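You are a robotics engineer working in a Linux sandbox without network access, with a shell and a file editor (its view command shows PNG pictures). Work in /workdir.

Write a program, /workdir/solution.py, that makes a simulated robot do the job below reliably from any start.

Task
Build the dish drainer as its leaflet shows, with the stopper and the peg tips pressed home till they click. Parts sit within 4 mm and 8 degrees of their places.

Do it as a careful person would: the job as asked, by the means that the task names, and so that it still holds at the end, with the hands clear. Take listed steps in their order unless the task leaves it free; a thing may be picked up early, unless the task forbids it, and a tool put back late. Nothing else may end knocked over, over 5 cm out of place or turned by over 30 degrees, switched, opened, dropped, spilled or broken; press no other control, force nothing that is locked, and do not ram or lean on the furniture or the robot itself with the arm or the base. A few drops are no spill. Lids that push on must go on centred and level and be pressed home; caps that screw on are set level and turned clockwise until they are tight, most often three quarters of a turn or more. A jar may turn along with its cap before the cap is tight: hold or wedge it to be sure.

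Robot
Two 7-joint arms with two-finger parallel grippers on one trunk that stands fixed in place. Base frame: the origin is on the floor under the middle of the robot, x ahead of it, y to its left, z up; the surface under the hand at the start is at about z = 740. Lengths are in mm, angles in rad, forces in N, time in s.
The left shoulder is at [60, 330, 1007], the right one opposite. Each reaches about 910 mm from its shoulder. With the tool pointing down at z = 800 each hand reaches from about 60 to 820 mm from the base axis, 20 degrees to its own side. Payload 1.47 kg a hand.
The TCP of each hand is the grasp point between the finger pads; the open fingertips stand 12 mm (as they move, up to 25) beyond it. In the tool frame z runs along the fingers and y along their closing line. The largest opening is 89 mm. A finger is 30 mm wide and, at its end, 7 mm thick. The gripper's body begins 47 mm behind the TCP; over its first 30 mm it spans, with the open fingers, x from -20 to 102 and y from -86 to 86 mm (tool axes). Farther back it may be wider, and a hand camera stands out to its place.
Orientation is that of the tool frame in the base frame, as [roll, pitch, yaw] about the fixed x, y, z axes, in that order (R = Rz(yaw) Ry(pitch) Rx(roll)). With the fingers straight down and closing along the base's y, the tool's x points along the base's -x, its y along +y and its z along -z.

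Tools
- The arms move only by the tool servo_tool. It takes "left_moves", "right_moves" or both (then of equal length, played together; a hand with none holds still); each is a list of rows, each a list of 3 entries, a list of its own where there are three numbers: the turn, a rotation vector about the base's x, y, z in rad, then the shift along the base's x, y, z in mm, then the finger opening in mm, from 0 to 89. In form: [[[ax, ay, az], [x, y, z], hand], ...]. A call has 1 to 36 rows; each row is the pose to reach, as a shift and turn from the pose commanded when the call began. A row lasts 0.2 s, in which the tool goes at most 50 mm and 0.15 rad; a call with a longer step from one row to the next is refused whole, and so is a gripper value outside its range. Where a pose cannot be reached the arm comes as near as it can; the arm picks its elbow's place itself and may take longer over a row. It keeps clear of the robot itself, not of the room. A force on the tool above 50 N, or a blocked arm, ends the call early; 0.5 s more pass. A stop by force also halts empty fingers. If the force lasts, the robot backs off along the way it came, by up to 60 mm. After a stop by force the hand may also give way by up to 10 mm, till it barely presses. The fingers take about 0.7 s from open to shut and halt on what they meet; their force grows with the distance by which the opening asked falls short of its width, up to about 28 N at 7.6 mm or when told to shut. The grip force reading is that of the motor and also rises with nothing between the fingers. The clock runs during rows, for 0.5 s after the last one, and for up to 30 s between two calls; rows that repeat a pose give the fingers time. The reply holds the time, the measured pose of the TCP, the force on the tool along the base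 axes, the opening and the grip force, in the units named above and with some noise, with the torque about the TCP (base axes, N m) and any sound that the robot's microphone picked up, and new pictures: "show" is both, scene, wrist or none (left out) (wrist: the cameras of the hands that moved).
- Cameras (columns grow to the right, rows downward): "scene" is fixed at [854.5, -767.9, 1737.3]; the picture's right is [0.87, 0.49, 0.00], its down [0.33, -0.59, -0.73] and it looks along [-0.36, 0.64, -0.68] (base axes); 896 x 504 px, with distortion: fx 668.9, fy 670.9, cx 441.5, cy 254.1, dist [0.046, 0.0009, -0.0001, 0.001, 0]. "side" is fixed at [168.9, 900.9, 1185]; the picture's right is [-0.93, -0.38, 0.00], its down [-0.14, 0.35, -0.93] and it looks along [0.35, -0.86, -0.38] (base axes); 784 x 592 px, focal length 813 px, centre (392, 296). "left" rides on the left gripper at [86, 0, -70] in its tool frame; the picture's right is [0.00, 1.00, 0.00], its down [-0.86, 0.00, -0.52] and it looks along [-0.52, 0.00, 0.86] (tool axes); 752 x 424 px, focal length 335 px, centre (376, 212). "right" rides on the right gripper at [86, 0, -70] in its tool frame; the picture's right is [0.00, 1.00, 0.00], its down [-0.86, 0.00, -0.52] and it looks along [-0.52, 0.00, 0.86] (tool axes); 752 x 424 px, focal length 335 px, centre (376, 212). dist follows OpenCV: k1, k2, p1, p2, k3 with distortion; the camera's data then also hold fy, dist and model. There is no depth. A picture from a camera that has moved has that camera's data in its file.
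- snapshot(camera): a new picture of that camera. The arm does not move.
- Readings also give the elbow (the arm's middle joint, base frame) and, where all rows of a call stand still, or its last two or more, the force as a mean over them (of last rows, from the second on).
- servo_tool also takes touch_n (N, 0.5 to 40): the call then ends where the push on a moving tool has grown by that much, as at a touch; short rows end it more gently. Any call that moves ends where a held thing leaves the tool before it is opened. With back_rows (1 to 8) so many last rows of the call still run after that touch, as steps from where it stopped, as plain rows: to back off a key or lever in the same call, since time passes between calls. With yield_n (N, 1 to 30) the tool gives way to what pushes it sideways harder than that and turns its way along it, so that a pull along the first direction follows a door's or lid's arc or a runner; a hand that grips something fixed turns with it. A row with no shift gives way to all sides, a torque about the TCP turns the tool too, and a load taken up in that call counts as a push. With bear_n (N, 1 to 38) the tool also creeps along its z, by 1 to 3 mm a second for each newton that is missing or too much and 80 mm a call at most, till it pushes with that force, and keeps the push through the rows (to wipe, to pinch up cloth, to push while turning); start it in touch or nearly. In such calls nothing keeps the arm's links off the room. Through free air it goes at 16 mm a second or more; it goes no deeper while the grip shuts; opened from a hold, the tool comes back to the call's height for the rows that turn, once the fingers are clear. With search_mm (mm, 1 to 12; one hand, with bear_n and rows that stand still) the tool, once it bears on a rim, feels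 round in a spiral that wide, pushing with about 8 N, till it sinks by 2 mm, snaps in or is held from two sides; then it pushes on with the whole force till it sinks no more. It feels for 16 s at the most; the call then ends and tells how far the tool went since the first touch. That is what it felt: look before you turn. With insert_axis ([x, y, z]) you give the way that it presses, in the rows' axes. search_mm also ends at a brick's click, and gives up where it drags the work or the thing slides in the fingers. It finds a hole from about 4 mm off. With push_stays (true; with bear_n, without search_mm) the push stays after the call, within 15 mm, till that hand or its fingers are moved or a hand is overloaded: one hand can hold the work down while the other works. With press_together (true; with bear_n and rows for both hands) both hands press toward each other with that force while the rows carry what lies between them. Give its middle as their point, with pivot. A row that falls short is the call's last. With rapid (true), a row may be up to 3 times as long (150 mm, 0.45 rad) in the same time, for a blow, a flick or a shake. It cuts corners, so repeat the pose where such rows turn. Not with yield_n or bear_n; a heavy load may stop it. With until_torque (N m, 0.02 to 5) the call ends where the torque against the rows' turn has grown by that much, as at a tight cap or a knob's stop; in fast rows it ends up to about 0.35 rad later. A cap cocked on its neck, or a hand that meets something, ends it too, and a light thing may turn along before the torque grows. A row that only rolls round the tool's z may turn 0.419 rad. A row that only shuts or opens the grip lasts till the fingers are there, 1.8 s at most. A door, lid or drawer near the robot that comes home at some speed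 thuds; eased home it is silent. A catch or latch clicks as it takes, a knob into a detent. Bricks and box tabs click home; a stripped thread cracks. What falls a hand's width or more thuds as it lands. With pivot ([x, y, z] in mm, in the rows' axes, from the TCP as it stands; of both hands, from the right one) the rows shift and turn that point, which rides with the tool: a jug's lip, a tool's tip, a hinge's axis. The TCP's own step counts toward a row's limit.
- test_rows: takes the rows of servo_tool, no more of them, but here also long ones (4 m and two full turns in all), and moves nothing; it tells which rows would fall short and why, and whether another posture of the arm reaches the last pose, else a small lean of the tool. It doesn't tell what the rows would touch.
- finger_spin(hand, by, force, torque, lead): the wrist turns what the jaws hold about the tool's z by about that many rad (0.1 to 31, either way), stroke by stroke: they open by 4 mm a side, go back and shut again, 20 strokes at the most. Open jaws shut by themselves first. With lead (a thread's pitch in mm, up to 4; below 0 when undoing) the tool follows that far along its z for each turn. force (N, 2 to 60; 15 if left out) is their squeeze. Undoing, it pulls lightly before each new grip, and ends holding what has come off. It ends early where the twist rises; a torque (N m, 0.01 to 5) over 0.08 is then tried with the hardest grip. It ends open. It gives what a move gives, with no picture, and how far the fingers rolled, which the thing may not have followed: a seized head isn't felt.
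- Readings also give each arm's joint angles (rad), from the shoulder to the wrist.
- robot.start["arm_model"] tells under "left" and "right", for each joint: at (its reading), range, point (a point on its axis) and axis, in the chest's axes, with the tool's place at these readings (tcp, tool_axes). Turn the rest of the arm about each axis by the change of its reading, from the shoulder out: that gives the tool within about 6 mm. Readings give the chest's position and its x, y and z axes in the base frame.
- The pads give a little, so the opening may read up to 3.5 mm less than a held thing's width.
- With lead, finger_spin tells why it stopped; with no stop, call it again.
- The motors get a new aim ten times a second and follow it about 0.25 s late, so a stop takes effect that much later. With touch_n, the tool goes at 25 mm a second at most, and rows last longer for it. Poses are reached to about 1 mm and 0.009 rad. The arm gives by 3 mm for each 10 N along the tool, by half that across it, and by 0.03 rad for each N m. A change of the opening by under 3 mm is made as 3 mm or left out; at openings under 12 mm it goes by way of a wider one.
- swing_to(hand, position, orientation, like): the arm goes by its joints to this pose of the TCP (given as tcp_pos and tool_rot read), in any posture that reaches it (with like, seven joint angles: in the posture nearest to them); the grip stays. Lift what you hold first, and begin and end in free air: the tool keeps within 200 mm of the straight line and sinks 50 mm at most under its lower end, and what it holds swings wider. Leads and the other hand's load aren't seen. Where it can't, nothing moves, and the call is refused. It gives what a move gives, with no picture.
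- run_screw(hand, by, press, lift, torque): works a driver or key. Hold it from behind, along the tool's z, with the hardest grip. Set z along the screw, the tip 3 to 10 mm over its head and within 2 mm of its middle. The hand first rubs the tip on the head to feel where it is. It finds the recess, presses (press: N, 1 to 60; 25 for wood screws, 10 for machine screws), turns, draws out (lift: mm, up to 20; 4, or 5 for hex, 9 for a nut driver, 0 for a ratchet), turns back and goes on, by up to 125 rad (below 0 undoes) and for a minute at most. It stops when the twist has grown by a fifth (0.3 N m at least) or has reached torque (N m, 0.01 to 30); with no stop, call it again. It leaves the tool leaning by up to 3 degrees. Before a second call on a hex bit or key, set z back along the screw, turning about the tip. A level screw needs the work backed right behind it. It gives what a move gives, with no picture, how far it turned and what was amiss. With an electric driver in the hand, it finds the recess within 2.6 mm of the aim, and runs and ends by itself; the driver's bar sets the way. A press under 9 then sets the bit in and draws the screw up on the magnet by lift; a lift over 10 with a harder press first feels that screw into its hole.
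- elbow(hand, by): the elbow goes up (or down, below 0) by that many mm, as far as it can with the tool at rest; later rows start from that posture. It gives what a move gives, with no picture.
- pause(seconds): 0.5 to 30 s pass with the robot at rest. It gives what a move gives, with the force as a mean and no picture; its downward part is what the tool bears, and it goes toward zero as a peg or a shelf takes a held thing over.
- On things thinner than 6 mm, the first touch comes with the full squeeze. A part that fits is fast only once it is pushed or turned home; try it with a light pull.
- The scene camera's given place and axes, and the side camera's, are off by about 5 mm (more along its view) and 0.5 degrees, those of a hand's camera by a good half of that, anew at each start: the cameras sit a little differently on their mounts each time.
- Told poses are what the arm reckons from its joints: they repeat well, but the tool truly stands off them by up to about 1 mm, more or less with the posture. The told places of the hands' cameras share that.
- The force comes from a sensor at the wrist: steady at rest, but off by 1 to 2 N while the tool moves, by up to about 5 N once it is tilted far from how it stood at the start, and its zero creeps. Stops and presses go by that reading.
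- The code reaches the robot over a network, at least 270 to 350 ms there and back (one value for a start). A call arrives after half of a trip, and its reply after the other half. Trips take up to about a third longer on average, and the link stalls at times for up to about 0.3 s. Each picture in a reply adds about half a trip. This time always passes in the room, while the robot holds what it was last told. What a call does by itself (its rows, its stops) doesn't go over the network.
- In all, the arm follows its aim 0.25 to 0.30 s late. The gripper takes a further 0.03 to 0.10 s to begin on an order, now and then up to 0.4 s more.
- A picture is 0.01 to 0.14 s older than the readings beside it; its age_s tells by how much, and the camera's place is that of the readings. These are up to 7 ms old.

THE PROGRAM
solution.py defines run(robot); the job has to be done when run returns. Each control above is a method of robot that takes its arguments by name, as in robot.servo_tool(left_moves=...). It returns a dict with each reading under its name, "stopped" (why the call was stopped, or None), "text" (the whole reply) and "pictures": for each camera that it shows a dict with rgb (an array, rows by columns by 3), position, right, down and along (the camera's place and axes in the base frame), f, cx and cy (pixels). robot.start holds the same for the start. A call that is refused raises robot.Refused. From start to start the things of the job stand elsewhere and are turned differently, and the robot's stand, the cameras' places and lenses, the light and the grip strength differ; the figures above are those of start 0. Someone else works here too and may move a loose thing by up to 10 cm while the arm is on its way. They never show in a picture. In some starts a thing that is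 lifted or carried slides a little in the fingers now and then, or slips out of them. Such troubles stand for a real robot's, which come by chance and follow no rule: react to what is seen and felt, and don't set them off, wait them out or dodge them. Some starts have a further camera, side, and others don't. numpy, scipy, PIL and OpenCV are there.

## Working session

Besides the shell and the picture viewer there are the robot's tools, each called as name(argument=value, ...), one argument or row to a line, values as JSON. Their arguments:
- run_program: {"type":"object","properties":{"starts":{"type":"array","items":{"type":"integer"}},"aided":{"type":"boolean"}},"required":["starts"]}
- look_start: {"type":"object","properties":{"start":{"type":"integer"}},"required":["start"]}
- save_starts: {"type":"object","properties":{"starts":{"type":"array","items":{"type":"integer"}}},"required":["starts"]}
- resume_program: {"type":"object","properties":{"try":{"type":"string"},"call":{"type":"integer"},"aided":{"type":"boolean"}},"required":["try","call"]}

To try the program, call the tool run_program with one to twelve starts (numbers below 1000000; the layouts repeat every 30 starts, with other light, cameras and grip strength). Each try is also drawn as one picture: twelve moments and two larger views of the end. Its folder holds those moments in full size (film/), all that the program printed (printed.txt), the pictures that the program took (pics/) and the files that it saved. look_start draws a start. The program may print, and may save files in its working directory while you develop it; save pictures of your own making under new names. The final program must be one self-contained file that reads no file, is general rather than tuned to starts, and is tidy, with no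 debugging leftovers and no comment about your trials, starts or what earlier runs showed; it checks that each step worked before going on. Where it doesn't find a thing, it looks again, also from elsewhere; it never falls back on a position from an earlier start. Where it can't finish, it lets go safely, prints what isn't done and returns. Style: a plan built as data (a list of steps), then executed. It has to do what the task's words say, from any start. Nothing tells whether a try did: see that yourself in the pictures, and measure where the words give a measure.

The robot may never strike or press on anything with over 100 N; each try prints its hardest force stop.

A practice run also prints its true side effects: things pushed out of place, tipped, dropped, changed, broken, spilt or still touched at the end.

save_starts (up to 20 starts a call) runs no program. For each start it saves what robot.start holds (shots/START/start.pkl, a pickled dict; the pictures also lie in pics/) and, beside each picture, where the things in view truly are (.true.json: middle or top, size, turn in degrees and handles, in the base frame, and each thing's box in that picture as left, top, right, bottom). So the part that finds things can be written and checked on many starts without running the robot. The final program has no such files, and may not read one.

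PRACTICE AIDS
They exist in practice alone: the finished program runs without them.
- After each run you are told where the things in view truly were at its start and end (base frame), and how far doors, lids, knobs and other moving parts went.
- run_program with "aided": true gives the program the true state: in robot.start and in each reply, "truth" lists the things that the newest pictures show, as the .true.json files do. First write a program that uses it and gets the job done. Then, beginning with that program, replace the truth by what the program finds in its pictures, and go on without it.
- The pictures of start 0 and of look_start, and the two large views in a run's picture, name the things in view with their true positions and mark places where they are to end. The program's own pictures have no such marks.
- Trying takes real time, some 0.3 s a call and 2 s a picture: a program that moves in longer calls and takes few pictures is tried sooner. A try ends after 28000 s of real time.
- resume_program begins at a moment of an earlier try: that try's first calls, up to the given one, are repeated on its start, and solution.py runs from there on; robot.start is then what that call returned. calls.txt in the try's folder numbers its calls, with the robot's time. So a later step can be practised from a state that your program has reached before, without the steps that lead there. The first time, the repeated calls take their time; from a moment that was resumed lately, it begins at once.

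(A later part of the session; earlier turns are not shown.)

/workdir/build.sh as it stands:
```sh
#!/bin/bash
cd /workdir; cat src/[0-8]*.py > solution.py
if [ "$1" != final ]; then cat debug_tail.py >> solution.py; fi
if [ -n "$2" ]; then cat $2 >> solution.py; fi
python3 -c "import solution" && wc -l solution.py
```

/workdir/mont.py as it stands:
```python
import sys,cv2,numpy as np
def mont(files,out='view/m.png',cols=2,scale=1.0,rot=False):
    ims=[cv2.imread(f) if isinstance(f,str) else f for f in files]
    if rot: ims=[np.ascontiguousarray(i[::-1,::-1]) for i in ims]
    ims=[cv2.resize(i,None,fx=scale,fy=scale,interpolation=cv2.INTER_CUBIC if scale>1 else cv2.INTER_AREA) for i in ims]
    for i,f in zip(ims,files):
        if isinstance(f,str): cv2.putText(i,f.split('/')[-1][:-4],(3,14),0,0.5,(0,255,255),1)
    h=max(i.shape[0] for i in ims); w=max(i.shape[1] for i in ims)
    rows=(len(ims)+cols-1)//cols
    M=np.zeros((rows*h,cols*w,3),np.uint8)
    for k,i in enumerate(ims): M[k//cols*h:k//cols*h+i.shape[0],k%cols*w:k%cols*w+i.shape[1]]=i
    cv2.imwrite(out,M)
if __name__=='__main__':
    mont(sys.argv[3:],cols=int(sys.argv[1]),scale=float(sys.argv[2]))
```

```bash
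cd /workdir; sed -n 251,530p src/70_job.py; cat debug_tail.py exp5.py ed.py
```

```text
                self.placed[step] = thing
            except (Trouble, self.robot.Refused) as trouble:
                print("  TROUBLE", trouble)
                for attempt in attempts[::-1]:
                    with suppress(Trouble, self.robot.Refused):
                        attempt.abandon()
                self.search(thing)

    def audit(self):
        """Look at all that has been placed once more."""
        views = self.review(self.tray.T[:3, 3], 340)
        self.room.refresh(self.tray, views, doubt(1.5, yaw=0.5))
        for step, thing in list(self.placed.items()):
            seen = self.room.refresh(thing, views, doubt(0.5, 0.7, 1, 0.5))
            print("  audit", step.words[:9], round(seen.support, 2), seen.count, (untwist(inverse(self.goal(step)) @ thing.T) * (1, 1, 1, 57.3, 57.3, 57.3)).round(1))
            if seen.disproves(step.kind, 1.5) or not self.is_home(step, thing):
                del self.placed[step]
                self.search(thing)


NUDGES = sorted(product(1.3 * np.arange(-3, 4), 1.3 * np.arange(-2, 3), 1.6 * np.arange(-2, 3)),
                key=lambda n: n[0] ** 2 + 1.5 * n[1] ** 2 + 0.5 * n[2] ** 2)[:15]
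SETTLING = np.array([0.8, 0.5, 0.8, 0.1 * DEG, 0.7 * DEG, 0.1 * DEG])


class Attempt:
    """One hand's go at a part: it takes it, and puts it at its place or passes it on."""

    def __init__(self, job, step, thing, handling):
        self.job, self.room, self.step, self.thing, self.kind = job, job.room, step, thing, thing.kind
        self.hand, self.grasp, self.turn = handling.hand, handling.grasp, handling.place
        self.lift, self.least_ends = self.kind.lift(self.grasp), 0.45 if self.kind.small else 0.6
        self.held = self.seen_as = inverse(self.grasp.tool)
        self.at_part, self.taken_at, self.origin = False, None, None
        thing.T = thing.T @ handling.pick
        self.upright = self.grasp.usual and handling.meeting is None
        print("  pick", self.hand.name, 'usual' if self.grasp.usual else 'ODD', xyy(self.grasp.tool), round(handling.cost, 1), round(math.degrees(heading_of(self.on_part()))), 'pass' if self.turn is None else '')

    def on_part(self, back=0.0):
        """The tool's pose for the grasp, drawn back by so much."""
        T = self.thing.T
        if not self.upright:
            return T @ self.grasp.backed(back)
        return raised(pose((T @ self.grasp.tool)[:3, 3], (level(T) @ self.grasp.tool)[:3, :3]), back)

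    def over_goal(self, height):
        """The tool's pose that holds the part so high over its place."""
        return raised(self.job.goal(self.step) @ self.turn @ inverse(self.thing.local), height)

    def height(self):
        return self.thing.T[2, 3] - self.job.goal(self.step)[2, 3]

    def holds(self):
        return max(self.grasp.width - 4.5, 1.2) < self.hand.opening < self.grasp.width + 1.5

    def check_hold(self):
        if not self.holds():
            raise Trouble(f"the {self.kind.name} has left the fingers")

    def bad_grasp(self, words):
        """The trouble to raise where another grasp should be tried."""
        self.room.shunned.append((self.hand, self.taken_at))
        return Trouble(words)

    def confirm(self):
        """Check that the part is where it was, and measure it."""
        room, thing, views = self.room, self.thing, [self.hand.look()]
        kind, host, before, frame = thing.kind, thing.host, thing.T, shift(*thing.middle())
        if host is self.hand.other:
            gone = room.refresh(thing, views, doubt(1.2, 1.2, 0.7, 0.7), frame).disproves(kind)
        elif host:
            gone = not room.refresh(host, views, doubt(1, yaw=0.3)).proves(host.kind)
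            gone &= room.refresh(thing, views, doubt(0.4, lean=0.5, yaw=0.5)).disproves(kind)
        else:
            gone = room.refresh(thing, views, doubt(2, yaw=1.5), None if thing.stands() else frame).disproves(kind)
            gone |= norm(untwist(inverse(before) @ thing.T) / doubt(3, 3, 3, 2)) > (1 if thing.stands() else 1.7)
        if gone:
            raise Trouble(f"the {kind.name} is not where it was")

    def pick(self, giver=None):
        hand, thing = self.hand, self.thing
        hand.asked, self.taken_at = self.grasp.opening, self.on_part()
        try:
            self.job.travel(hand, hand.within_reach(self.on_part(max(self.lift, 60))))
        except Trouble as trouble:
            raise self.bad_grasp(str(trouble))
        self.confirm()
        hand.move(self.on_part(self.lift))
        self.at_part = True
        if not hand.feel(self.on_part(), 6) and (self.upright or norm(hand.T[:3, 3] - self.on_part()[:3, 3]) > 2):
            raise self.bad_grasp("the fingers met something")
        self.confirm()
        hand.grip(self.grasp.width - 12, level(thing.T) @ self.grasp.tool if self.upright else self.on_part())
        print("  gripped", hand.opening, hand.force)
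        if not self.holds():
            raise self.bad_grasp(f"the fingers did not close on the {self.kind.name}")
        rise, self.origin = self.lift if thing.stands() else 5, None if giver else thing.T
        thing.host, thing.local = hand, self.held
        if giver:
            giver.release()
        elif not hand.feel(raised(hand.aim, rise), 15):
            raise self.bad_grasp(f"the {self.kind.name} does not come free")
        self.check_hold()

    def measure_odd(self):
        """Find how a part sits in an odd grasp. Tells whether that is about as believed."""
        thing, view, before = self.thing, self.hand.look(), self.thing.T
        self.check_hold()
        pinch = view.tool @ shift(z=fingertip(self.grasp.width) - 4)
        guesses = [pinch @ turn(*axis * angle * DEG) @ inverse(pinch) @ before for axis in (AHEAD, SIDEWAYS) for angle in range(-42, 43, 6)]
        fits = [fit(self.kind, T, [view], doubt(1.5, 1.5, 2, 2), pinch, self.room.boxes(thing)) for T in guesses]
        found = max(fits, key=lambda f: f.merit() - norm(rotvec(inverse(before) @ f.T)) / 7)
        print("  odd", (untwist(inverse(pinch) @ found.T @ inverse(before) @ pinch) * (1, 1, 1, 57.3, 57.3, 57.3)).round(1), round(found.support, 2), found.count)
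        if found.is_sure():
            thing.T = found.T
        return norm(rotvec(inverse(before) @ thing.T)) < 8 * DEG

    def offer(self, last):
        """Hold the part out to the other hand, and give that hand's attempt."""
        job, hand, thing = self.job, self.hand, self.thing
        job.park(hand.other)
        for _ in range(2):
            planner = Planner(self.room, job.hands, thing, job.goal(self.step), self.step.entry)
            for handling in planner.passes(hand, replace(self.grasp, tool=inverse(thing.local)), 2 * planner.LIMIT, last)[:5]:
                arrived = job.try_travel(hand, planner.lowered(handling, thing.local))
                self.check_hold()
                if arrived and not self.measure_odd():
                    break
                if arrived and hand.other.can_follow([thing.T @ handling.pick @ handling.grasp.backed(by) for by in (60, 0)]):
                    return Attempt(job, self.step, thing, handling)
                self.room.shunned.append((hand, handling.meeting))
        raise self.bad_grasp(f"the {self.kind.name} cannot be passed on")

    def measure(self):
        """Look at the part and its place. Tells whether it still sits in the fingers as it did."""
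        thing, view = self.thing, self.hand.look()
        self.check_hold()
        self.job.follow_tray(view)
        for under in self.step.on:
            self.room.refresh(self.job.placed[under], [view], doubt(0.3, 0.3, 0.3, 0.2))
        seen = fit(thing.kind, view.tool @ self.held, [view], SETTLING, view.tool, self.room.boxes(thing))
        thing.T = seen.T
        slide = norm(untwist(thing.local @ inverse(self.seen_as)) / SETTLING)
        return seen.ends >= self.least_ends and slide < (3.2 if thing.kind is HOLDER else 2.2)

    def measure_afresh(self):
        """Find how a part that has slid sits now, with the help of the other hand's camera."""
        hand, thing, kind = self.hand, self.thing, self.kind
        hand.feel(hand.within_reach(raised(hand.aim, max(0, self.step.entry + 45 - self.height()))), 15)
        aside = [] if kind.small else self.job.view_from_aside(hand, apply(thing.T, (0, 0, 0.3 * kind.height)))
        own = hand.look()
        self.check_hold()
        frame, hiding = upright(*own.tool[:3, 3], heading_of(own.tool)), self.room.boxes(thing)
        gripped = inverse(frame) @ own.tool @ inverse(self.grasp.tool)
        sigma = SETTLING * ((0.6, 1, 2, 1, 1, 1) if kind.small else (1.5, 1, 2, 2, 2, 2))
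        sigma += 0 if self.grasp.usual else doubt(0.7, 0, 1, 1)
        fits = [fit(kind, frame @ shift(z=-down) @ turn(y=swing * DEG) @ gripped, [own] + aside, sigma, frame, hiding)
                for down in range(-3, 25, 3) for swing in ([0] if kind.small else range(-18, 19, 3))]
        best = max(fits, key=lambda f: f.support + f.ends / 2 - norm(untwist(inverse(frame) @ f.T @ inverse(gripped)) / SETTLING) / 400)
        if not best.proves(kind):
            raise Trouble(f"it is not clear how the {kind.name} sits in the fingers")
        thing.T = best.T
        print("  afresh", len(aside), (untwist(thing.local @ self.grasp.tool) * (1, 1, 1, 57.3, 57.3, 57.3)).round(1), round(best.support, 2), round(best.ends, 2))
        alone = fit(kind, thing.T, [own], SETTLING, own.tool, hiding)
        self.held, self.seen_as, self.least_ends = thing.local, inverse(own.tool) @ alone.T, min(self.least_ends, 0.6 * alone.ends)

    def line_up(self):
        """Bring the part close over its place. Tells whether it sits in the fingers as believed."""
        entry, heading = self.step.entry, heading_of(self.over_goal(0))
        back = 15 if self.kind.small else 0
        self.job.travel(self.hand, shift(-back * math.cos(heading), -back * math.sin(heading)) @ self.over_goal(entry + 25))
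        return self.measure() and self.hand.feel(self.over_goal(entry + 3), 3) | (self.height() < entry + 5) and self.measure()

    def enter(self, nudges):
        """Lower the part gently, at one nudge after the other. Tells whether it went in."""
        hand, step = self.hand, self.step
        length = step.kind.skin[:, :2].max()
        for ahead, aside, swing in nudges if step.kind.folds else nudges[:1]:
            near = upright(*self.job.goal(step)[:3, 3], heading_of(hand.T)) @ shift(x=length)
            nudge = near @ upright(ahead, aside, 0, swing / (2 * length)) @ inverse(near)
            hand.move(nudge @ self.over_goal(max(self.height(), step.entry + 2.5)))
            free = hand.feel(nudge @ self.over_goal(step.entry - 5), 3, step=1)
            print("  probe", free, round(self.height() - step.entry, 1), hand.force, (inverse(self.job.goal(self.step)) @ self.thing.T)[:2, 3].round(1))
            if not step.kind.folds and len(nudges) > 1 and self.height() > step.entry - 2:
                hand.press(step.press, search_mm=5)
                print("  searched", round(self.height() - step.entry, 1), hand.force, (inverse(self.job.goal(self.step)) @ self.thing.T)[:2, 3].round(1))
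            self.check_hold()
            if self.height() < step.entry - 2:
                return True
            if self.height() > step.entry + 3:
                return False
            hand.move(raised(hand.aim, 3))
        return False

    def seat(self):
        """Push the part home. Tells whether it got there."""
        hand, step = self.hand, self.step
        if "snap" not in hand.heard:
            hand.feel(raised(hand.aim, -self.height() - 6), 8, step=3)
            print("  touch at", round(self.height(), 1), hand.force, (inverse(self.job.goal(step)) @ self.thing.T)[:2, 3].round(1))
        for force in (step.press, 1.25 * step.press):
            if "snap" in hand.heard if step.clicks else abs(self.height()) < 2.5:
                return True
            hand.press(force)
            print("  pressed to", round(self.height(), 1), hand.force, hand.heard)
        if step.clicks:
            return "snap" in hand.heard
        return self.height() < 0.3 * step.entry

    def put(self):
        self.hand.heard = ""
        for go in range(4):
            if go:
                self.measure_afresh()
            if self.line_up() and self.enter(NUDGES if go else NUDGES[:1]) and self.seat():
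                return
        raise Trouble(f"the {self.kind.name} does not go home")

    def release(self):
        """Open the fingers and draw them clear of the part."""
        hand = self.hand
        hand.grip(self.grasp.opening)
        if self.thing.host is hand:
            self.thing.attach(None)
        back = raised(hand.aim, self.lift) if self.upright else hand.aim @ inverse(self.grasp.tool) @ self.grasp.backed(self.lift + 15)
        self.at_part = False
        hand.move(back if min(hand.reach(back)) > -3 else hand.within_reach(back))

    def let_go(self):
        """Leave the part at its place, and check that it stays there."""
        job, step, thing = self.job, self.step, self.thing
        self.release()
        thing.attach(job.tray)
        thing.T = job.goal(step)
        seen = self.room.refresh(thing, [self.hand.look()], doubt(0.7, 1.5, 1, 1))
        off = untwist(inverse(job.tray.T @ step.place) @ thing.T)
        print("  rests", off[:3].round(1), np.degrees(off[3:]).round(1), round(seen.support, 2))
        if step.clicks:
            thing.T = job.goal(step)
        elif seen.disproves(self.kind) or not job.is_home(step, thing):
            raise Trouble(f"the {self.kind.name} is not seen at its place")

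    def abandon(self):
        """Let go safely. A part that is still held is set down, where it came from if possible."""
        hand, thing = self.hand, self.thing
        if thing.host is hand:
            hand.grip(hand.asked)
            if self.holds():
                hand.feel(hand.within_reach(raised(hand.aim, max(0, self.step.entry + 25 - self.height()))), 15)
                if self.origin is not None:
                    self.job.try_travel(hand, raised(self.origin @ inverse(thing.local), self.lift), 0)
                hand.feel(raised(hand.aim, TABLE_Z - 2 - lowest(self.kind.solids, thing.T)), 4)
        if self.at_part:
            self.release()


def run(robot):
    job = Job(robot)
    try:
        job.survey()
        for _ in range(2):
            for step in PLAN:
                job.carry_out(step)
            job.audit()
            if len(job.placed) == len(PLAN):
                break
    except (Trouble, robot.Refused) as trouble:
        print(f"Stopped: {trouble}.")
    for hand in job.hands:
        with suppress(Trouble, robot.Refused):
            job.park(hand)
    undone = [step.words for step in PLAN if step not in job.placed]
    print(f"Not done: {'; '.join(undone)}." if undone else "The dish drainer is built.")


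# ---- debugging tail
import pickle, time, traceback, sys
np.set_printoptions(suppress=True, precision=2, linewidth=200)
def xyy(T): return np.r_[T[:3,3],np.degrees(yaw_of(T)),np.degrees(lean_of(T))].round(1)
LOG=[]; STATE={}
import builtins
LINES=[]
def print(*a,**k):
    LINES.append(' '.join(str(x) for x in a))
    if 'TROUBLE' in LINES[-1] and LINES[-1]!='  TROUBLE dropped' or 'LOST' in LINES[-1]:
        STATE['bad']=STATE.get('bad',0)+1
        if STATE['bad']>STATE.get('most',9): STATE['most']=999; raise RuntimeError('too many troubles')

class Logged:
    def __init__(self, robot): self.r=robot; self.start=robot.start; self.Refused=robot.Refused; self.n=0
    def __getattr__(self, name):
        f=getattr(self.r,name)
        def call(**k):
            self.n+=1; STATE['n']=self.n
            try: r=f(**k)
            except self.Refused as e:
                LOG.append(('test_rows',k,{})); print('      #%d STOP REFUSED %s %s'%(self.n,name,e)); raise
            LOG.append((name,k,{a:({c:{x:y for x,y in p.items() if x!='rgb'} for c,p in b.items()} if a=='pictures' else b) for a,b in r.items()}))
            if r.get('truth'): STATE['truth']=r['truth']
            if r.get('stopped') and 'as much as was asked' not in r['stopped']: print('      #%d STOP: %s'%(self.n,r['stopped'][:160]))
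            if name=='test_rows' and 'fall short' in r['text']: print('      #%d TEST %s'%(self.n,r['text'][:200]))
            for l in r['text'].split('\n'):
                if l.startswith(('sound','heard')) or 'click' in l or 'thud' in l: print('      #%d %s'%(self.n,l[:200]))
            return r
        return call
_fit=fit
def fit(kind,T,views,sigma,frame=None,hiding=(),mount_sigma=None):
    f=_fit(kind,T,views,sigma,frame,hiding,mount_sigma)
    if len(views)<4 or mount_sigma is not None:
        d=untwist(inverse(T)@f.T)
        who=[sys._getframe(k).f_code.co_name for k in (1,2,3)]; who='<'.join(w for w in who if w!='refresh')
        print('    #%d fit %-9s %s d=%s %s sup %.2f e %.2f n %d %s'%(STATE['n'],kind.name,xyy(f.T),d[:3].round(1),np.degrees(d[3:]).round(1),f.support,f.ends,f.count,who))
        FITS.append((STATE['n'],kind.name,T,f.T,f.support,f.count,np.array(sigma),frame,[(b.T,b.half) for b in hiding],[(v.n,v.hand.name,v.tool,v.opening,v.hand.mount) for v in views],who))
    return f
FITS=[]; NOTES=[]
_vi=View.__init__
def _view_init(self,hand,picture):
    _vi(self,hand,picture); self.n=STATE['n']; self.opening=hand.opening; VIEWS.append((self.n,hand.name,hand.T,hand.opening,hand.mount))
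View.__init__=_view_init
VIEWS=[]
_ji=Job.__init__
def _job_init(self,robot):
    _ji(self,robot); STATE['job']=self; STATE['mount0']=[h.mount for h in self.hands]
Job.__init__=_job_init
_sv=Job.survey
def _survey(self):
    try: _sv(self)
    finally:
        for t in self.room.things:
            if t.host is None: print('  found',t.kind.name,xyy(t.T))
        for h,m in zip(self.hands,STATE['mount0']): print('  mount',untwist(inverse(m)@h.mount)*(1,1,1,1e3,1e3,1e3))
        STATE['things']=[(t.kind.name,t.T) for t in self.room.things]; STATE['mounts']=[h.mount for h in self.hands]
Job.survey=_survey
_run=run
def run(robot):
    t=time.process_time()
    try: _run(Logged(robot))
    except Exception as e: STATE['end']=repr(e); LINES.append(traceback.format_exc() if 'too many' not in repr(e) else '')
    finally:
        print('cpu',round(time.process_time()-t,1),'calls',STATE.get('n'))
        open('out.txt','w').write('\n'.join(LINES)+'\n'); builtins.print(STATE.get('end') or '',*LINES[-1:],'undone',[s.words[:9] for s in PLAN if s not in STATE['job'].placed][:4],sum('TROUBLE' in l for l in LINES),'troubles')
        pickle.dump(dict(notes=NOTES,log=LOG,fits=FITS,views=VIEWS,things=STATE.get('things'),mounts=STATE.get('mounts'),start={k:v for k,v in robot.start.items() if k!='pictures'}),open('log.pkl','wb'))
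# drop parts on purpose
RND=np.random.default_rng(int(abs(hash(time.time()))%1e6))
_put=Attempt.put; DROPPED=[]
R_,H_,D_,P_,T_=RAIL_STEPS,HOOP_STEPS,DIVIDER_STEPS,PEG_STEPS,TIP_STEPS
SETS=[([*R_,*H_],[R_[1],H_[1],H_[4]]),
      ([HOLDER_STEP,*D_,*P_],[D_[0],D_[1],P_[1]]),
      ([*R_,*H_],[R_[0],H_[0],H_[5]])]
_sv2=Job.survey
def _survey2(self):
    _sv2(self); k=PICK(self); PLAN[:]=SETS[k][0]; STATE['drops']=SETS[k][1]
Job.survey=_survey2
def _dput(self):
    job=self.job
    if DROPPED.count(self.step)>=STATE['drops'].count(self.step): return _put(self)
    DROPPED.append(self.step); hand=self.hand
    way=job.way(hand,self.over_goal(self.step.entry+25))
    poses=sum(hand.poses(way,15),[]); k=int(RND.integers(0,max(1,len(poses)-4)))
    here=hand.aim; done=0
    for w,leg in zip(way,hand.poses(way,15)):
        if done+len(leg)>k: break
        hand.move(w); done+=len(leg)
    hand.move(poses[k]); rows=hand.rows((poses[k+1:]+poses[-1:]*4)[:4])
    for r in rows: r[2]=min(89.,self.grasp.width+25)
    hand.asked=rows[-1][2]
    hand.read(job.robot.servo_tool(**{hand.name+'_moves':rows})); hand.aim=hand.T
    print('  INJECT drop',k,len(poses)); raise Trouble('dropped')
Attempt.put=_dput
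PICK=lambda job:int(job.tray.T[0,3]/50+job.tray.T[1,3]/50+.5)%3
STATE['most']=3
def sub(f,a,b,n=1):
    f='/workdir/src/'+f if '/' not in f else f
    s=open(f).read(); assert a in s,(f,a); open(f,'w').write(s.replace(a,b,n))
def cut(f,a,b,new):
    f='/workdir/src/'+f if '/' not in f else f
    s=open(f).read(); i=s.index(a); j=s.index(b,i) if b else len(s); open(f,'w').write(s[:i]+new+s[j:])
```

```bash
cd /workdir; ./build.sh; cat ev.sh; cat t17.py; cat lib.py
```

```text
2017 solution.py
#!/bin/bash
# events of tries, terse
for d in /workdir/runs/$1; do echo "== ${d##*/}"; grep -v '^ *File\|^ *~\|^ *\^\|^    [a-z]\| fit \|probe\|touch at\|gripped\|found \|mount\|pressed\|tier\|rests\|audit\|usual\|heard: snap\|^$' $d/out.txt | sed 's/  */ /g; s/ \(on\|in\) \(its\|the\) .*//; s/would fall short: row [0-9, ]*(row [0-9]*://; s/(1 is at the shoulder); short.*//; s/TROUBLE dropped//' | cut -c1-${2:-100} | tr '\n' '|' | cut -c1-${3:-3500}; echo; done
from t13 import *
# t17 run:i,j : plan for the noted pose
for a in sys.argv[1:]:
    d,idx=a.split(':'); R=Run(d)
    for i in idx.split(','):
        name,T,ns,known=R.notes[int(i)]; k=KINDS[name]
        if k.reversible and T[2,2]<0: T=T@k.flip
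        room=Room(); room.things=[Thing(KINDS[n],t) for n,t in known]; th=Thing(k,T); room.things.append(th)
        tray=room.all(TRAY)[0]; step=next(s for s in PLAN if s.kind is k and not any(norm(t.T[:3,3]-(tray.T@s.place)[:3,3])<8 for t in room.all(k)))
        hands=hands_of(R); p=Planner(room,hands,th,tray.T@step.place,step.entry); gs=k.odd_grasps(T)
        gaps=[min(hands[0].clearance(T@g.backed(b),g.opening,p.cloud) for b in (0,20,40,60)) for g in gs]
        print(d,i,name,xyy(T@k.middle),len(gs),'grasps; gaps',np.sort(gaps)[::-1][:6].round(1),*plan(room,hands,th,tray.T@step.place,step.entry),flush=True)
import glob,time,pickle,sys
for f in sorted(glob.glob('/workdir/src/[0-8]*.py')): exec(compile(open(f).read(),f,'exec'))
from mont import mont
np.set_printoptions(suppress=True,precision=2,linewidth=170)
def xyy(T): return np.r_[T[:3,3],np.degrees(yaw_of(T)),np.degrees(lean_of(T))].round(1)
def draw(view,items,centre=None,scale=1,size=None,gamma=1,hiding=()):
    w,h=size or (int(752*scale),int(424*scale)); u,v=view.project(np.array(centre,float))[0] if centre is not None else (376,212)
    M=np.array([[scale,0,w/2-scale*(u-.5)],[0,scale,h/2-scale*(v-.5)]])
    im=cv2.warpAffine(np.clip(view.rgb[...,::-1],0,255).astype(np.uint8),M,(w,h),flags=cv2.INTER_CUBIC); im=(255*(im/255.)**gamma).astype(np.uint8)
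    for kind,T in items:
        for looks,X,n,t in view.samples(kind,T,list(hiding)):
            for p in (view.project(X)[0]-(u,v))*scale+(w/2,h/2): cv2.circle(im,(int(p[0]*16),int(p[1]*16)),12,(0,255,0) if kind.name not in('tip','divider') else (255,0,255),-1,cv2.LINE_AA,4)
    return im
class Hh:
    def boxes(s): return []
class Run:
    def __init__(s,d):
        if not d.startswith('runs'): d=sorted(glob.glob('/workdir/runs/'+d))[-1]
        s.d=d; s.__dict__.update(pickle.load(open(d+'/log.pkl','rb')))
        s.hands={n:Hh() for n in('left','right')}
        for k,(n,h) in enumerate(s.hands.items()): h.name=n; h.other=Hh(); h.mount=s.mounts[k] if s.mounts else None
        s.by={v[0]:v for v in s.views}
        files=sorted((f for f in glob.glob(d+'/pics/*.png') if '/000_' not in f and ('left' in f or 'right' in f)),key=lambda f:int(f.split('/')[-1].split('_')[0]))[-len(s.views):]; s.files={v[0]:f for v,f in zip(s.views,files)}
    def view(s,n):
        _,name,T,op,m=s.by[n]; h=s.hands[name]; h.T=T; h.opening=op
        p=dict(next(l[2]['pictures'][name] for l in s.log[n-1::-1] if name in l[2].get('pictures',{}))); p['rgb']=cv2.imread(s.files[n])[...,::-1]
        o='left' if name=='right' else 'right'; r=next(l[2] for l in s.log[n-1::-1] if o+'_tcp_pos' in l[2])
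        g=Hand.__new__(Hand); g.name=o; g.side=1; g.heard=''; g.read(r); h.other=g
        v=View(h,p); v.n=n; return v
    def survey_views(s): return [s.view(v[0]) for v in s.views[:16]]
KINDS={k.name:k for k in (TRAY,STOPPER,RAIL,HOOP,HOLDER,DIVIDER,PEG,TIP,HOOP_RACK,PEG_BLOCK,LEAFLET)}
```

run_program(
  starts=[5,25,26,23,24,16],
)

```text
start 5: the program ran to its end; ended at 2510 s after 1193 calls; force stops 0; side effects: dry tip2 is still touched; picture: runs/026_start5/film.png
truly, at the start (base frame, mm): bamboo rail middle [477.0, 269.0, 750.0], turned -101.0 degrees; bamboo rail middle [514.0, -111.0, 750.0], turned -90.0 degrees; plate hoop middle [595.0, 337.0, 794.0], turned -3.0 degrees; plate hoop middle [631.0, 335.0, 794.0], turned -3.0 degrees; plate hoop middle [667.0, 333.0, 794.0], turned -3.0 degrees; plate hoop middle [703.0, 331.0, 794.0], turned -3.0 degrees; plate hoop middle [739.0, 329.0, 794.0], turned -3.0 degrees; plate hoop middle [775.0, 326.0, 794.0], turned -3.0 degrees; glass peg middle [630.0, -282.0, 801.0], turned 85.0 degrees; glass peg middle [585.0, -279.0, 801.0], turned 85.0 degrees; glass peg middle [541.0, -275.0, 801.0], turned 85.0 degrees; cream cutlery holder middle [694.0, -192.0, 790.0], turned -93.0 degrees; divider middle [674.0, -286.0, 800.0], turned -95.0 degrees; divider middle [719.0, -290.0, 800.0], turned -95.0 degrees; peg tip middle [822.0, -224.0, 750.0], turned -57.0 degrees; peg tip middle [437.0, 88.0, 750.0], turned 7.0 degrees
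truly, at the end (base frame, mm): bamboo rail middle [696.0, 127.0, 755.0], turned 88.0 degrees; bamboo rail middle [596.0, 131.0, 755.0], turned -92.0 degrees; plate hoop middle [650.0, 202.0, 795.0], turned -92.0 degrees; plate hoop middle [649.0, 173.0, 795.0], turned -92.0 degrees; plate hoop middle [647.0, 143.0, 795.0], turned -92.0 degrees; plate hoop middle [646.0, 115.0, 795.0], turned -92.0 degrees; plate hoop middle [644.0, 83.0, 795.0], turned 88.0 degrees; plate hoop middle [643.0, 56.0, 795.0], turned -92.0 degrees; glass peg middle [569.0, -11.0, 802.0], turned 105.0 degrees; glass peg middle [640.0, -13.0, 802.0], turned 149.0 degrees; glass peg middle [710.0, -16.0, 803.0], turned 75.0 degrees; cream cutlery holder middle [679.0, -82.0, 795.0], turned -92.0 degrees; divider middle [697.0, -83.0, 805.0], turned -92.0 degrees; divider middle [661.0, -80.0, 805.0], turned -92.0 degrees; peg tip middle [822.0, -224.0, 750.0], turned -57.0 degrees; peg tip middle [437.0, 88.0, 750.0], turned 7.0 degrees
RuntimeError('too many troubles') cpu 272.8 calls 1193 undone ['tip 1 on ', 'tip 2 on ', 'tip 3 on '] 10 troubles

start 25: the program ran to its end; ended at 1829 s after 928 calls; force stops 0; side effects: none; picture: runs/026_start25/film.png
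truly, at the start (base frame, mm): bamboo rail middle [475.0, 247.0, 750.0], turned -100.0 degrees; bamboo rail middle [505.0, -66.0, 750.0], turned -84.0 degrees; plate hoop middle [588.0, 360.0, 794.0], turned -7.0 degrees; plate hoop middle [624.0, 356.0, 794.0], turned -7.0 degrees; plate hoop middle [659.0, 351.0, 794.0], turned -7.0 degrees; plate hoop middle [695.0, 347.0, 794.0], turned -7.0 degrees; plate hoop middle [731.0, 342.0, 794.0], turned -7.0 degrees; plate hoop middle [767.0, 338.0, 794.0], turned -7.0 degrees; glass peg middle [743.0, -283.0, 801.0], turned 91.0 degrees; glass peg middle [698.0, -284.0, 801.0], turned 91.0 degrees; glass peg middle [653.0, -284.0, 801.0], turned 91.0 degrees; cream cutlery holder middle [684.0, -186.0, 790.0], turned -71.0 degrees; divider middle [787.0, -283.0, 800.0], turned -89.0 degrees; divider middle [832.0, -282.0, 800.0], turned -89.0 degrees; peg tip middle [896.0, -133.0, 750.0], turned -41.0 degrees; peg tip middle [515.0, 114.0, 750.0], turned 94.0 degrees
truly, at the end (base frame, mm): bamboo rail middle [702.0, 133.0, 755.0], turned -90.0 degrees; bamboo rail middle [602.0, 133.0, 755.0], turned -90.0 degrees; plate hoop middle [652.0, 205.0, 795.0], turned -90.0 degrees; plate hoop middle [653.0, 177.0, 795.0], turned -90.0 degrees; plate hoop middle [653.0, 148.0, 795.0], turned -90.0 degrees; plate hoop middle [652.0, 119.0, 795.0], turned -90.0 degrees; plate hoop middle [652.0, 90.0, 795.0], turned -90.0 degrees; plate hoop middle [652.0, 59.0, 795.0], turned -90.0 degrees; glass peg middle [580.0, -10.0, 802.0], turned 99.0 degrees; glass peg middle [652.0, -10.0, 802.0], turned 148.0 degrees; glass peg middle [724.0, -10.0, 802.0], turned 89.0 degrees; cream cutlery holder middle [695.0, -76.0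, 795.0], turned -90.0 degrees; divider middle [713.0, -76.0, 805.0], turned -90.0 degrees; divider middle [677.0, -76.0, 805.0], turned -90.0 degrees; peg tip middle [580.0, -10.0, 858.0], turned -45.0 degrees; peg tip middle [652.0, -10.0, 858.0], turned 91.0 degrees
RuntimeError('too many troubles') cpu 150.4 calls 928 undone ['stopper i'] 10 troubles

start 26: the program ran to its end; ended at 1380 s after 686 calls; force stops 0; side effects: none; picture: runs/026_start26/film.png
truly, at the start (base frame, mm): bamboo rail middle [461.0, 288.0, 750.0], turned -101.0 degrees; bamboo rail middle [473.0, -54.0, 750.0], turned -81.0 degrees; plate hoop middle [555.0, 385.0, 794.0], turned 7.0 degrees; plate hoop middle [591.0, 390.0, 794.0], turned 7.0 degrees; plate hoop middle [627.0, 395.0, 794.0], turned 7.0 degrees; plate hoop middle [662.0, 399.0, 794.0], turned 7.0 degrees; plate hoop middle [698.0, 404.0, 794.0], turned 7.0 degrees; plate hoop middle [734.0, 408.0, 794.0], turned 7.0 degrees; glass peg middle [657.0, -242.0, 801.0], turned 87.0 degrees; glass peg middle [612.0, -240.0, 801.0], turned 87.0 degrees; glass peg middle [567.0, -238.0, 801.0], turned 87.0 degrees; cream cutlery holder middle [644.0, -126.0, 790.0], turned -108.0 degrees; divider middle [701.0, -244.0, 800.0], turned -93.0 degrees; divider middle [746.0, -246.0, 800.0], turned -93.0 degrees; peg tip middle [468.0, -233.0, 750.0], turned -55.0 degrees; peg tip middle [832.0, -271.0, 750.0], turned -74.0 degrees
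truly, at the end (base frame, mm): bamboo rail middle [703.0, 182.0, 755.0], turned 90.0 degrees; bamboo rail middle [603.0, 182.0, 755.0], turned -90.0 degrees; plate hoop middle [652.0, 254.0, 795.0], turned 90.0 degrees; plate hoop middle [652.0, 225.0, 795.0], turned 90.0 degrees; plate hoop middle [652.0, 197.0, 795.0], turned 91.0 degrees; plate hoop middle [653.0, 167.0, 795.0], turned 91.0 degrees; plate hoop middle [652.0, 138.0, 795.0], turned 90.0 degrees; plate hoop middle [653.0, 110.0, 795.0], turned -90.0 degrees; glass peg middle [580.0, 40.0, 802.0], turned 105.0 degrees; glass peg middle [652.0, 40.0, 802.0], turned 154.0 degrees; glass peg middle [724.0, 40.0, 802.0], turned 65.0 degrees; cream cutlery holder middle [695.0, -26.0, 795.0], turned -90.0 degrees; divider middle [713.0, -26.0, 805.0], turned -90.0 degrees; divider middle [676.0, -26.0, 805.0], turned -91.0 degrees; peg tip middle [724.0, 40.0, 858.0], turned -67.0 degrees; peg tip middle [652.0, 40.0, 858.0], turned -58.0 degrees
 cpu 172.7 calls 686 undone [] 1 troubles

start 23: the program ran to its end; ended at 1640 s after 791 calls; force stops 0; side effects: none; picture: runs/026_start23/film.png
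truly, at the start (base frame, mm): bamboo rail middle [468.0, 388.0, 750.0], turned -80.0 degrees; bamboo rail middle [500.0, 71.0, 750.0], turned -94.0 degrees; plate hoop middle [534.0, 447.0, 794.0], turned 2.0 degrees; plate hoop middle [570.0, 448.0, 794.0], turned 2.0 degrees; plate hoop middle [606.0, 449.0, 794.0], turned 2.0 degrees; plate hoop middle [642.0, 451.0, 794.0], turned 2.0 degrees; plate hoop middle [678.0, 452.0, 794.0], turned 2.0 degrees; plate hoop middle [714.0, 454.0, 794.0], turned 2.0 degrees; glass peg middle [692.0, -197.0, 801.0], turned 84.0 degrees; glass peg middle [647.0, -193.0, 801.0], turned 84.0 degrees; glass peg middle [603.0, -188.0, 801.0], turned 84.0 degrees; cream cutlery holder middle [724.0, -100.0, 790.0], turned -86.0 degrees; divider middle [736.0, -201.0, 800.0], turned -96.0 degrees; divider middle [781.0, -206.0, 800.0], turned -96.0 degrees; peg tip middle [494.0, -239.0, 750.0], turned 118.0 degrees; peg tip middle [580.0, -50.0, 750.0], turned 101.0 degrees
truly, at the end (base frame, mm): bamboo rail middle [703.0, 232.0, 755.0], turned -90.0 degrees; bamboo rail middle [603.0, 232.0, 755.0], turned -90.0 degrees; plate hoop middle [652.0, 304.0, 795.0], turned -90.0 degrees; plate hoop middle [653.0, 276.0, 795.0], turned -90.0 degrees; plate hoop middle [652.0, 246.0, 795.0], turned -90.0 degrees; plate hoop middle [652.0, 218.0, 795.0], turned -90.0 degrees; plate hoop middle [653.0, 188.0, 795.0], turned -90.0 degrees; plate hoop middle [653.0, 160.0, 795.0], turned -90.0 degrees; glass peg middle [580.0, 90.0, 802.0], turned 122.0 degrees; glass peg middle [652.0, 90.0, 802.0], turned 73.0 degrees; glass peg middle [725.0, 90.0, 802.0], turned 62.0 degrees; cream cutlery holder middle [695.0, 25.0, 795.0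], turned -90.0 degrees; divider middle [712.0, 26.0, 805.0], turned -90.0 degrees; divider middle [677.0, 26.0, 805.0], turned -90.0 degrees; peg tip middle [652.0, 90.0, 858.0], turned 113.0 degrees; peg tip middle [580.0, 90.0, 858.0], turned 178.0 degrees
 cpu 172.4 calls 791 undone [] 2 troubles

start 24: the program ran to its end; ended at 1187 s after 622 calls; force stops 0; side effects: none; picture: runs/026_start24/film.png
truly, at the start (base frame, mm): bamboo rail middle [439.0, 325.0, 750.0], turned -106.0 degrees; bamboo rail middle [412.0, -49.0, 750.0], turned -72.0 degrees; plate hoop middle [548.0, 477.0, 794.0], turned -18.0 degrees; plate hoop middle [582.0, 466.0, 794.0], turned -18.0 degrees; plate hoop middle [617.0, 455.0, 794.0], turned -18.0 degrees; plate hoop middle [651.0, 444.0, 794.0], turned -18.0 degrees; plate hoop middle [685.0, 433.0, 794.0], turned -18.0 degrees; plate hoop middle [720.0, 422.0, 794.0], turned -18.0 degrees; glass peg middle [701.0, -181.0, 801.0], turned 87.0 degrees; glass peg middle [656.0, -179.0, 801.0], turned 87.0 degrees; glass peg middle [611.0, -177.0, 801.0], turned 87.0 degrees; cream cutlery holder middle [649.0, -79.0, 790.0], turned -83.0 degrees; divider middle [744.0, -183.0, 800.0], turned -93.0 degrees; divider middle [789.0, -185.0, 800.0], turned -93.0 degrees; peg tip middle [538.0, -55.0, 750.0], turned -46.0 degrees; peg tip middle [503.0, -128.0, 750.0], turned 8.0 degrees
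truly, at the end (base frame, mm): bamboo rail middle [552.0, 232.0, 755.0], turned 90.0 degrees; bamboo rail middle [652.0, 232.0, 755.0], turned -90.0 degrees; plate hoop middle [603.0, 302.0, 795.0], turned -90.0 degrees; plate hoop middle [602.0, 275.0, 795.0], turned -90.0 degrees; plate hoop middle [602.0, 247.0, 795.0], turned -90.0 degrees; plate hoop middle [602.0, 218.0, 795.0], turned -90.0 degrees; plate hoop middle [602.0, 187.0, 795.0], turned -90.0 degrees; plate hoop middle [602.0, 159.0, 795.0], turned -90.0 degrees; glass peg middle [530.0, 90.0, 802.0], turned 121.0 degrees; glass peg middle [602.0, 90.0, 802.0], turned 151.0 degrees; glass peg middle [674.0, 90.0, 802.0], turned 150.0 degrees; cream cutlery holder middle [645.0, 25.0, 795.0], turned -90.0 degrees; divider middle [664.0, 25.0, 805.0], turned -90.0 degrees; divider middle [627.0, 25.0, 805.0], turned -90.0 degrees; peg tip middle [530.0, 90.0, 858.0], turned 29.0 degrees; peg tip middle [602.0, 90.0, 858.0], turned 58.0 degrees
 cpu 98.6 calls 622 undone [] 1 troubles

start 16: the program ran to its end; ended at 1456 s after 713 calls; force stops 0; side effects: none; picture: runs/026_start16/film.png
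truly, at the start (base frame, mm): bamboo rail middle [321.0, 315.0, 750.0], turned -114.0 degrees; bamboo rail middle [336.0, -15.0, 750.0], turned 89.0 degrees; plate hoop middle [448.0, 388.0, 794.0], turned 6.0 degrees; plate hoop middle [484.0, 392.0, 794.0], turned 6.0 degrees; plate hoop middle [519.0, 396.0, 794.0], turned 6.0 degrees; plate hoop middle [555.0, 399.0, 794.0], turned 6.0 degrees; plate hoop middle [591.0, 403.0, 794.0], turned 6.0 degrees; plate hoop middle [627.0, 407.0, 794.0], turned 6.0 degrees; glass peg middle [523.0, -239.0, 801.0], turned 105.0 degrees; glass peg middle [480.0, -250.0, 801.0], turned 105.0 degrees; glass peg middle [436.0, -262.0, 801.0], turned 105.0 degrees; cream cutlery holder middle [493.0, -121.0, 790.0], turned -81.0 degrees; divider middle [566.0, -228.0, 800.0], turned -75.0 degrees; divider middle [609.0, -217.0, 800.0], turned -75.0 degrees; peg tip middle [290.0, -132.0, 750.0], turned -166.0 degrees; peg tip middle [315.0, 143.0, 750.0], turned 68.0 degrees
truly, at the end (base frame, mm): bamboo rail middle [552.0, 182.0, 755.0], turned -90.0 degrees; bamboo rail middle [452.0, 183.0, 755.0], turned 90.0 degrees; plate hoop middle [502.0, 255.0, 795.0], turned -90.0 degrees; plate hoop middle [503.0, 226.0, 795.0], turned -90.0 degrees; plate hoop middle [502.0, 197.0, 795.0], turned -90.0 degrees; plate hoop middle [502.0, 168.0, 795.0], turned -90.0 degrees; plate hoop middle [501.0, 140.0, 795.0], turned -90.0 degrees; plate hoop middle [502.0, 110.0, 795.0], turned -91.0 degrees; glass peg middle [431.0, 40.0, 802.0], turned 132.0 degrees; glass peg middle [502.0, 40.0, 802.0], turned 125.0 degrees; glass peg middle [574.0, 41.0, 802.0], turned 165.0 degrees; cream cutlery holder middle [545.0, -26.0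, 795.0], turned -90.0 degrees; divider middle [564.0, -25.0, 805.0], turned 90.0 degrees; divider middle [527.0, -26.0, 805.0], turned 90.0 degrees; peg tip middle [574.0, 41.0, 858.0], turned -109.0 degrees; peg tip middle [502.0, 40.0, 858.0], turned 4.0 degrees
 cpu 198.7 calls 713 undone [] 1 troubles
```

```bash
cd /workdir; ./ev.sh '026*' 130 3000
```

```text
== 026_start16
stopper|rail 1|rail 2| TROUBLE the rail is not where it was| inspected [287.4 4.6 749.7 87.7 2.1] 0.85 886 flat 0.85| FOUND rail [287.7 4.6 749.7 87.7 0. ] None|rail 2|hoop 1|hoop 2| afresh 1 [-1.9 -0. -0.5 0. 0.8 -0.2] 0.81 0.87|hoop 3| afresh 1 [-0.5 0.1 1. -0. 0.6 -0.1] 0.8 0.9|hoop 4|hoop 5|hoop 6| afresh 1 [ 0.7 -0.3 0.5 0.4 0.3 0.2] 0.64 0.81|cutlery holder| afresh 1 [-1.1 -0.6 0.2 -0.2 2.9 -0. ] 0.59 0.8| afresh 1 [-1.7 -0.1 -1.7 -0.2 5.7 0. ] 0.57 0.8|divider 1|divider 2| #516 TEST left hand  the arm would meet the other arm; short by 40.0 mm and 0.0 rad; no clear posture reaches the last pose from | #517 TEST left hand  the arm would meet the other arm; short by 64.0 mm and 0.122 rad; no clear posture reaches the last pose fro| #518 TEST left hand  the arm would meet the other arm; short by 147.0 mm and 0.0 rad; no clear posture reaches the last pose from| #519 TEST left hand  the arm would meet the other arm; short by 56.0 mm and 0.122 rad; no clear posture reaches the last pose fro| #520 TEST left hand  the arm would meet the other arm; short by 16.0 mm and 0.035 rad; no clear posture reaches the last pose fro| #521 TEST left hand  the arm would meet the other arm; short by 76.0 mm and 0.0 rad; no clear posture reaches the last pose from | afresh 0 [ 0.1 -0. 0.4 -0.1 0.1 -0.1] 0.98 0.97|peg 1|peg 2|peg 3|tip 1|tip 2|tip 3| afresh 0 [-0.8 -0.1 0.6 0. -0.6 0. ] 0.89 0.93|The dish drainer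 is built.|cpu 198.7 calls 713|

== 026_start23
stopper| afresh 0 [ 0. 0.4 -0. -0. 0. 0. ] 0.85 0.92|rail 1|rail 2| TROUBLE the rail has left the fingers| FOUND rail [601.8 231.2 755.2 -90.1 0. ] tray|hoop 1| afresh 1 [ 2.4 -0.1 2.3 0. 2.1 0. ] 0.74 0.83| afresh 1 [ 0.1 -0.1 1.5 0. 4. 0.1] 0.77 0.86| afresh 1 [-0.2 -0.1 1.2 0. 4.4 0.1] 0.75 0.82| TROUBLE the hoop does not go home| FOUND hoop [534.9 445.5 794.1 -88.1 2.3] hoop rack|hoop 1| afresh 1 [ 3.2 -0.1 3.4 -0. 1.5 0.1] 0.73 0.87| afresh 1 [-0.6 -0.1 0.1 -0. 4.1 0.1] 0.77 0.83|hoop 2|hoop 3|hoop 4|hoop 5| afresh 1 [ 0.7 -0. 1.4 0. 3.7 0. ] 0.76 0.73|hoop 6| afresh 1 [ 1.4 -0.1 1.5 -0. 2.5 0. ] 0.76 0.79|cutlery holder| afresh 1 [-0.3 -0.5 1. -0.3 0.7 -0.2] 0.62 0.77|divider 1| #569 STOP: stopped in row 17 (right hand): the held thing left the tool; the commanded pose is now the measured one|divider 2| afresh 1 [-0.8 0.1 1.7 0.2 1.4 -0. ] 0.83 0.81|peg 1|peg 2|peg 3|tip 1| afresh 0 [ 0. -0.1 -2.9 0. -0.5 -0. ] 0.5 0.59|tip 2|tip 3|The dish drainer is built.|cpu 172.4 calls 791|

== 026_start24
stopper|rail 1| afresh 1 [ 0.3 0.2 -0.2 -0. -0.2 -0. ] 0.81 0.85|rail 2|hoop 1|hoop 2|hoop 3|hoop 4| afresh 1 [-0.8 0.1 4.4 0.1 3.6 0.2] 0.8 0.9|hoop 5|hoop 6|cutlery holder|divider 1|divider 2|peg 1|peg 2|peg 3|tip 1| TROUBLE the tip is not where it was| inspected [ 487. -243.9 749.8 -149.7 1.1] 0.91 157 flat 0.89| FOUND tip [ 487. -243.9 749.6 -149.8 0. ] None|tip 1|tip 2| afresh 0 [-0.2 -0.9 -3.6 0. -0.2 -0. ] 0.65 0.67| afresh 0 [-0.8 0.3 -2.8 -0. -0.8 -0. ] 0.85 0.91|tip 3|The dish drainer is built.|cpu 98.6 calls 622|

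== 026_start25
stopper| #85 STOP: stopped in row 7 (right hand): the held thing left the tool; the commanded pose is now the measured one| TROUBLE the right hand was stopped| inspected [557. -83.5 759.7 124.6 44. ] 0.92 165 flat 0.58| FOUND stopper [557. -83.5 759.7 124.6 44. ] None|stopper| pick right ODD [ -16.5 -13.8 36.1 -140.1 150. ] 14.5 -6 | #138 STOP: stopped in row 5 (right hand): the held thing left the tool; the commanded pose is now the measured one| TROUBLE the stopper has left the fingers| inspected [609. -92.5 756.2 88.7 115.8] 0.91 189 flat 0.49| FOUND stopper [609. -92.5 756.2 88.7 115.8] None|stopper| TROUBLE no part or no grasp| #179 TEST right hand  joint 3, 5 at its end | inspected [609. -92.4 755.6 88.9 115.3] 0.87 190 flat 0.48| FOUND stopper [609. -92.4 755.6 88.9 115.3] None|stopper| TROUBLE no part or no grasp| #219 TEST right hand  joint 3, 5 at its end | inspected [609. -92.4 755.8 32.5 115.6] 0.9 188 flat 0.48| FOUND stopper [609. -92.4 755.8 32.5 115.6] None|stopper| TROUBLE no part or no grasp| #258 TEST right hand  joint 3, 5 at its end | inspected [608.9 -92.3 755.8 88.9 115.2] 0.88 193 flat 0.47| FOUND stopper [608.9 -92.3 755.8 88.9 115.2] None|stopper| TROUBLE no part or no grasp| #298 TEST right hand  joint 3, 5 at its end | inspected [609. -92.4 756.2 88.7 115.5] 0.88 192 flat 0.47| FOUND stopper [609. -92.4 756.2 88.7 115.5] None|rail 1| afresh 1 [ 0.8 0.1 -0.2 -0. 0.4 0. ] 0.79 0.82|rail 2|hoop 1|hoop 2|hoop 3|hoop 4|hoop 5|hoop 6|cutlery holder|divider 1|divider 2|peg 1|peg 2|peg 3|tip 1|tip 2|tip 3| TROUBLE it is not clear how the tip sits| inspected [ 896.1 -132.3 752. 30.8 2.6] 0.85 165 flat 0.84| FOUND tip [ 896.1 -132.3 752. 30.7 0. ] None|tip 3| TROUBLE it is not clear how the tip sits| inspected [ 897.9 -131.7 751.5 89.8 3.3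] 0.85 167 flat 0.82| FOUND tip [ 897.9 -131.8 751.5 89.8 0. ] None|tip 3| afresh 0 [-5.9 -0.2 5.8 0. 0.6 0. ] 0.48 0.55|stopper| TROUBLE no part or no grasp| inspected [609.1 -92.6 755.2 56.7 115.3] 0.91 151 flat 0.54| FOUND stopper [609.1 -92.6 755.2 56.7 115.3] None|stopper| TROUBLE no part or no grasp|cpu 150.4 calls 928|

== 026_start26
stopper| afresh 0 [ 0.4 0. -0.2 0. 0.3 0. ] 0.86 0.9|rail 1| TROUBLE the rail is not where it was| inspected [ 438.9 381.2 749.9 -103. 178.9] 0.87 758 flat 0.86| FOUND rail [439. 381.1 749.9 77. 0. ] None|rail 1|rail 2|hoop 1| afresh 1 [ 1.1 0.2 1.3 0.1 -0.5 0.5] 0.77 0.84|hoop 2| afresh 1 [ 2.8 0.1 2.5 -0. -2.2 0.6] 0.74 0.8|hoop 3| afresh 1 [ 2.4 0.1 1.7 -0. -1. 0.6] 0.78 0.8|hoop 4| afresh 1 [ 2.1 0.1 2.2 -0. 1.3 0.6] 0.75 0.81|hoop 5| afresh 1 [ 1.4 0.3 9.5 -0.3 -0.3 -0.1] 0.77 0.81|hoop 6| afresh 1 [0.7 0.1 2. 0.1 2.1 0.6] 0.77 0.86|cutlery holder|divider 1|divider 2|peg 1|peg 2|peg 3|tip 1|tip 2| afresh 0 [-0.3 -0.1 0.4 0. -0.1 -0. ] 0.73 0.84| searched -2.1 [1.3 0.2 7.6] [-3.6 -3.6]|tip 3| afresh 0 [-1.6 -0.1 2.2 0. -0.3 0. ] 0.86 0.93|The dish drainer is built.|cpu 172.7 calls 686|

== 026_start5
stopper|rail 1| #111 STOP: stopped in row 5 (left hand): the held thing left the tool; the commanded pose is now the measured one| TROUBLE the left hand was stopped| inspected [ 474.3 265.3 750.4 -106.4 173.1] 0.87 836 flat 0.85| FOUND rail [475.2 265. 750.3 73.6 0. ] None|rail 1| afresh 1 [ 0.2 0.4 -0.4 -0. 0.1 0.1] 0.82 0.85|rail 2| afresh 1 [-0.6 0.4 0.7 -0. 2.1 0.1] 0.82 0.85|hoop 1|hoop 2|hoop 3|hoop 4|hoop 5|hoop 6| pick left ODD [-50. -8.8 36.9 90. 135. ] 36.3 -4 pass| TROUBLE the fingers met something| FOUND hoop [744.3 330.2 794.8 87.4 3.9] hoop rack|hoop 6| afresh 1 [-3.3 0.2 9.3 0.2 2.7 0.4] 0.77 0.77|cutlery holder|divider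 1| afresh 1 [ 0.6 -0.8 -1.3 -0.1 1.4 -0. ] 0.8 0.91|divider 2| afresh 1 [ 1.2 -0.9 3. -0.1 -0.1 0.1] 0.83 0.89| afresh 1 [ 0.7 -0.8 3.4 -0.1 -0. -0. ] 0.85 0.88| afresh 1 [ 0. -0.9 4.3 -0.1 -0. -0. ] 0.85 0.89|peg 1|peg 2|peg 3| afresh 1 [-0.7 -0.8 1.4 -0.2 0.4 -0. ] 0.86 0.91|tip 1| afresh 0 [ 0.2 -0.7 -0.9 0. -0. 0. ] 0.71 0.84| searched -0.7 [ 0.4 -0.4 7.5] [-2.7 -4.3]| afresh 0 [ 0.8 -0.7 -1.7 0. 0.1 0. ] 0.71 0.89| searched 0.3 [ 0.5 -0.7 7.7] [-2.9 -4. ]| afresh 0 [ 0.2 -0.7 -1. 0. -0.1 0. ] 0.71 0.88| searched -0.5 [ 0.7 -0.5 7.5] [-2.1 -3.2]| TROUBLE the tip does not go home| inspected [ 430.6 -111.7 749.4 146.3 0.5] 0.63 158 flat 0.62| FOUND tip [ 430.6 -111.7 749.4 146.4 0. ] None|tip 1| afresh 0 [ 0.9 -0.7 -2.3 0. 0.1 0. ] 0.72 0.88| searched 0.1 [ 0.1 -0.3 7.5] [-2.2 -4.7]| afresh 0 [ 0.3 -0.7 -1.5 0. -0. 0. ] 0.73 0.87| searched -0.6 [ 0.3 -0.2 7.4] [-2.7 -4.1]| afresh 0 [ 0.9 -0.7 -2.3 0. 0.1 0. ] 0.75 0.91| searched 0.3 [ 0.1 -0.4 7.9] [-2.9 -4.3]| TROUBLE the tip does not go home| inspected [ 428.9 -111.9 748.9 -26.3 0.3] 0.72 158 flat 0.72| FOUND tip [ 428.9 -111.9 748.8 -26.3 0. ] None|tip 1| TROUBLE it is not clear how the tip sits| inspected [ 416.6 -127.1 753.9 179.8 0.6] 0.73 133 flat 0.72| FOUND tip [ 416.6 -127.1 753.9 179.9 0. ] None|tip 1| afresh 0 [-0.4 -0.7 0.6 0. -0.3 0. ] 0.67 0.74| TROUBLE the tray is not where it was| inspected [ 416.1 -126.3 750.9 146.2 2.2] 0.66 129 flat 0.63| FOUND tip [ 417.2 -127.1 754.2 146.4 0. ] None|tip 1| #995 TEST right hand  the arm is stretched; short by 76.0 mm and 0.314 rad; another posture of the arm reaches the last pose)| TROUBLE the right hand fell short of its aim| #1017 TEST right hand  joint 6, 7 at its end | inspected [ 416.9 -127.2 755.1 -85.2 1.1] 0.78 129 flat 0.78| FOUND tip [ 416.9 -127.2 755.1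 -85.2 0. ] None|tip 1| afresh 0 [-0.3 -0.7 0.5 0. -0.2 0. ] 0.63 0.74| TROUBLE the tray is not where it was| inspected [ 416.9 -126.2 751.5 145.4 3.5] 0.66 129 flat 0.61| FOUND tip [ 416.9 -126.2 751.5 145.4 3.5] None|tip 2| TROUBLE the tray is not where it was| inspected [ 416.1 -125.8 752.6 -84.9 2. ] 0.66 131 flat 0.64| FOUND tip [ 416.1 -125.8 752.9 -84.9 0. ] None|tip 2| TROUBLE the tray is not where it was|cpu 272.8 calls 1193|
```

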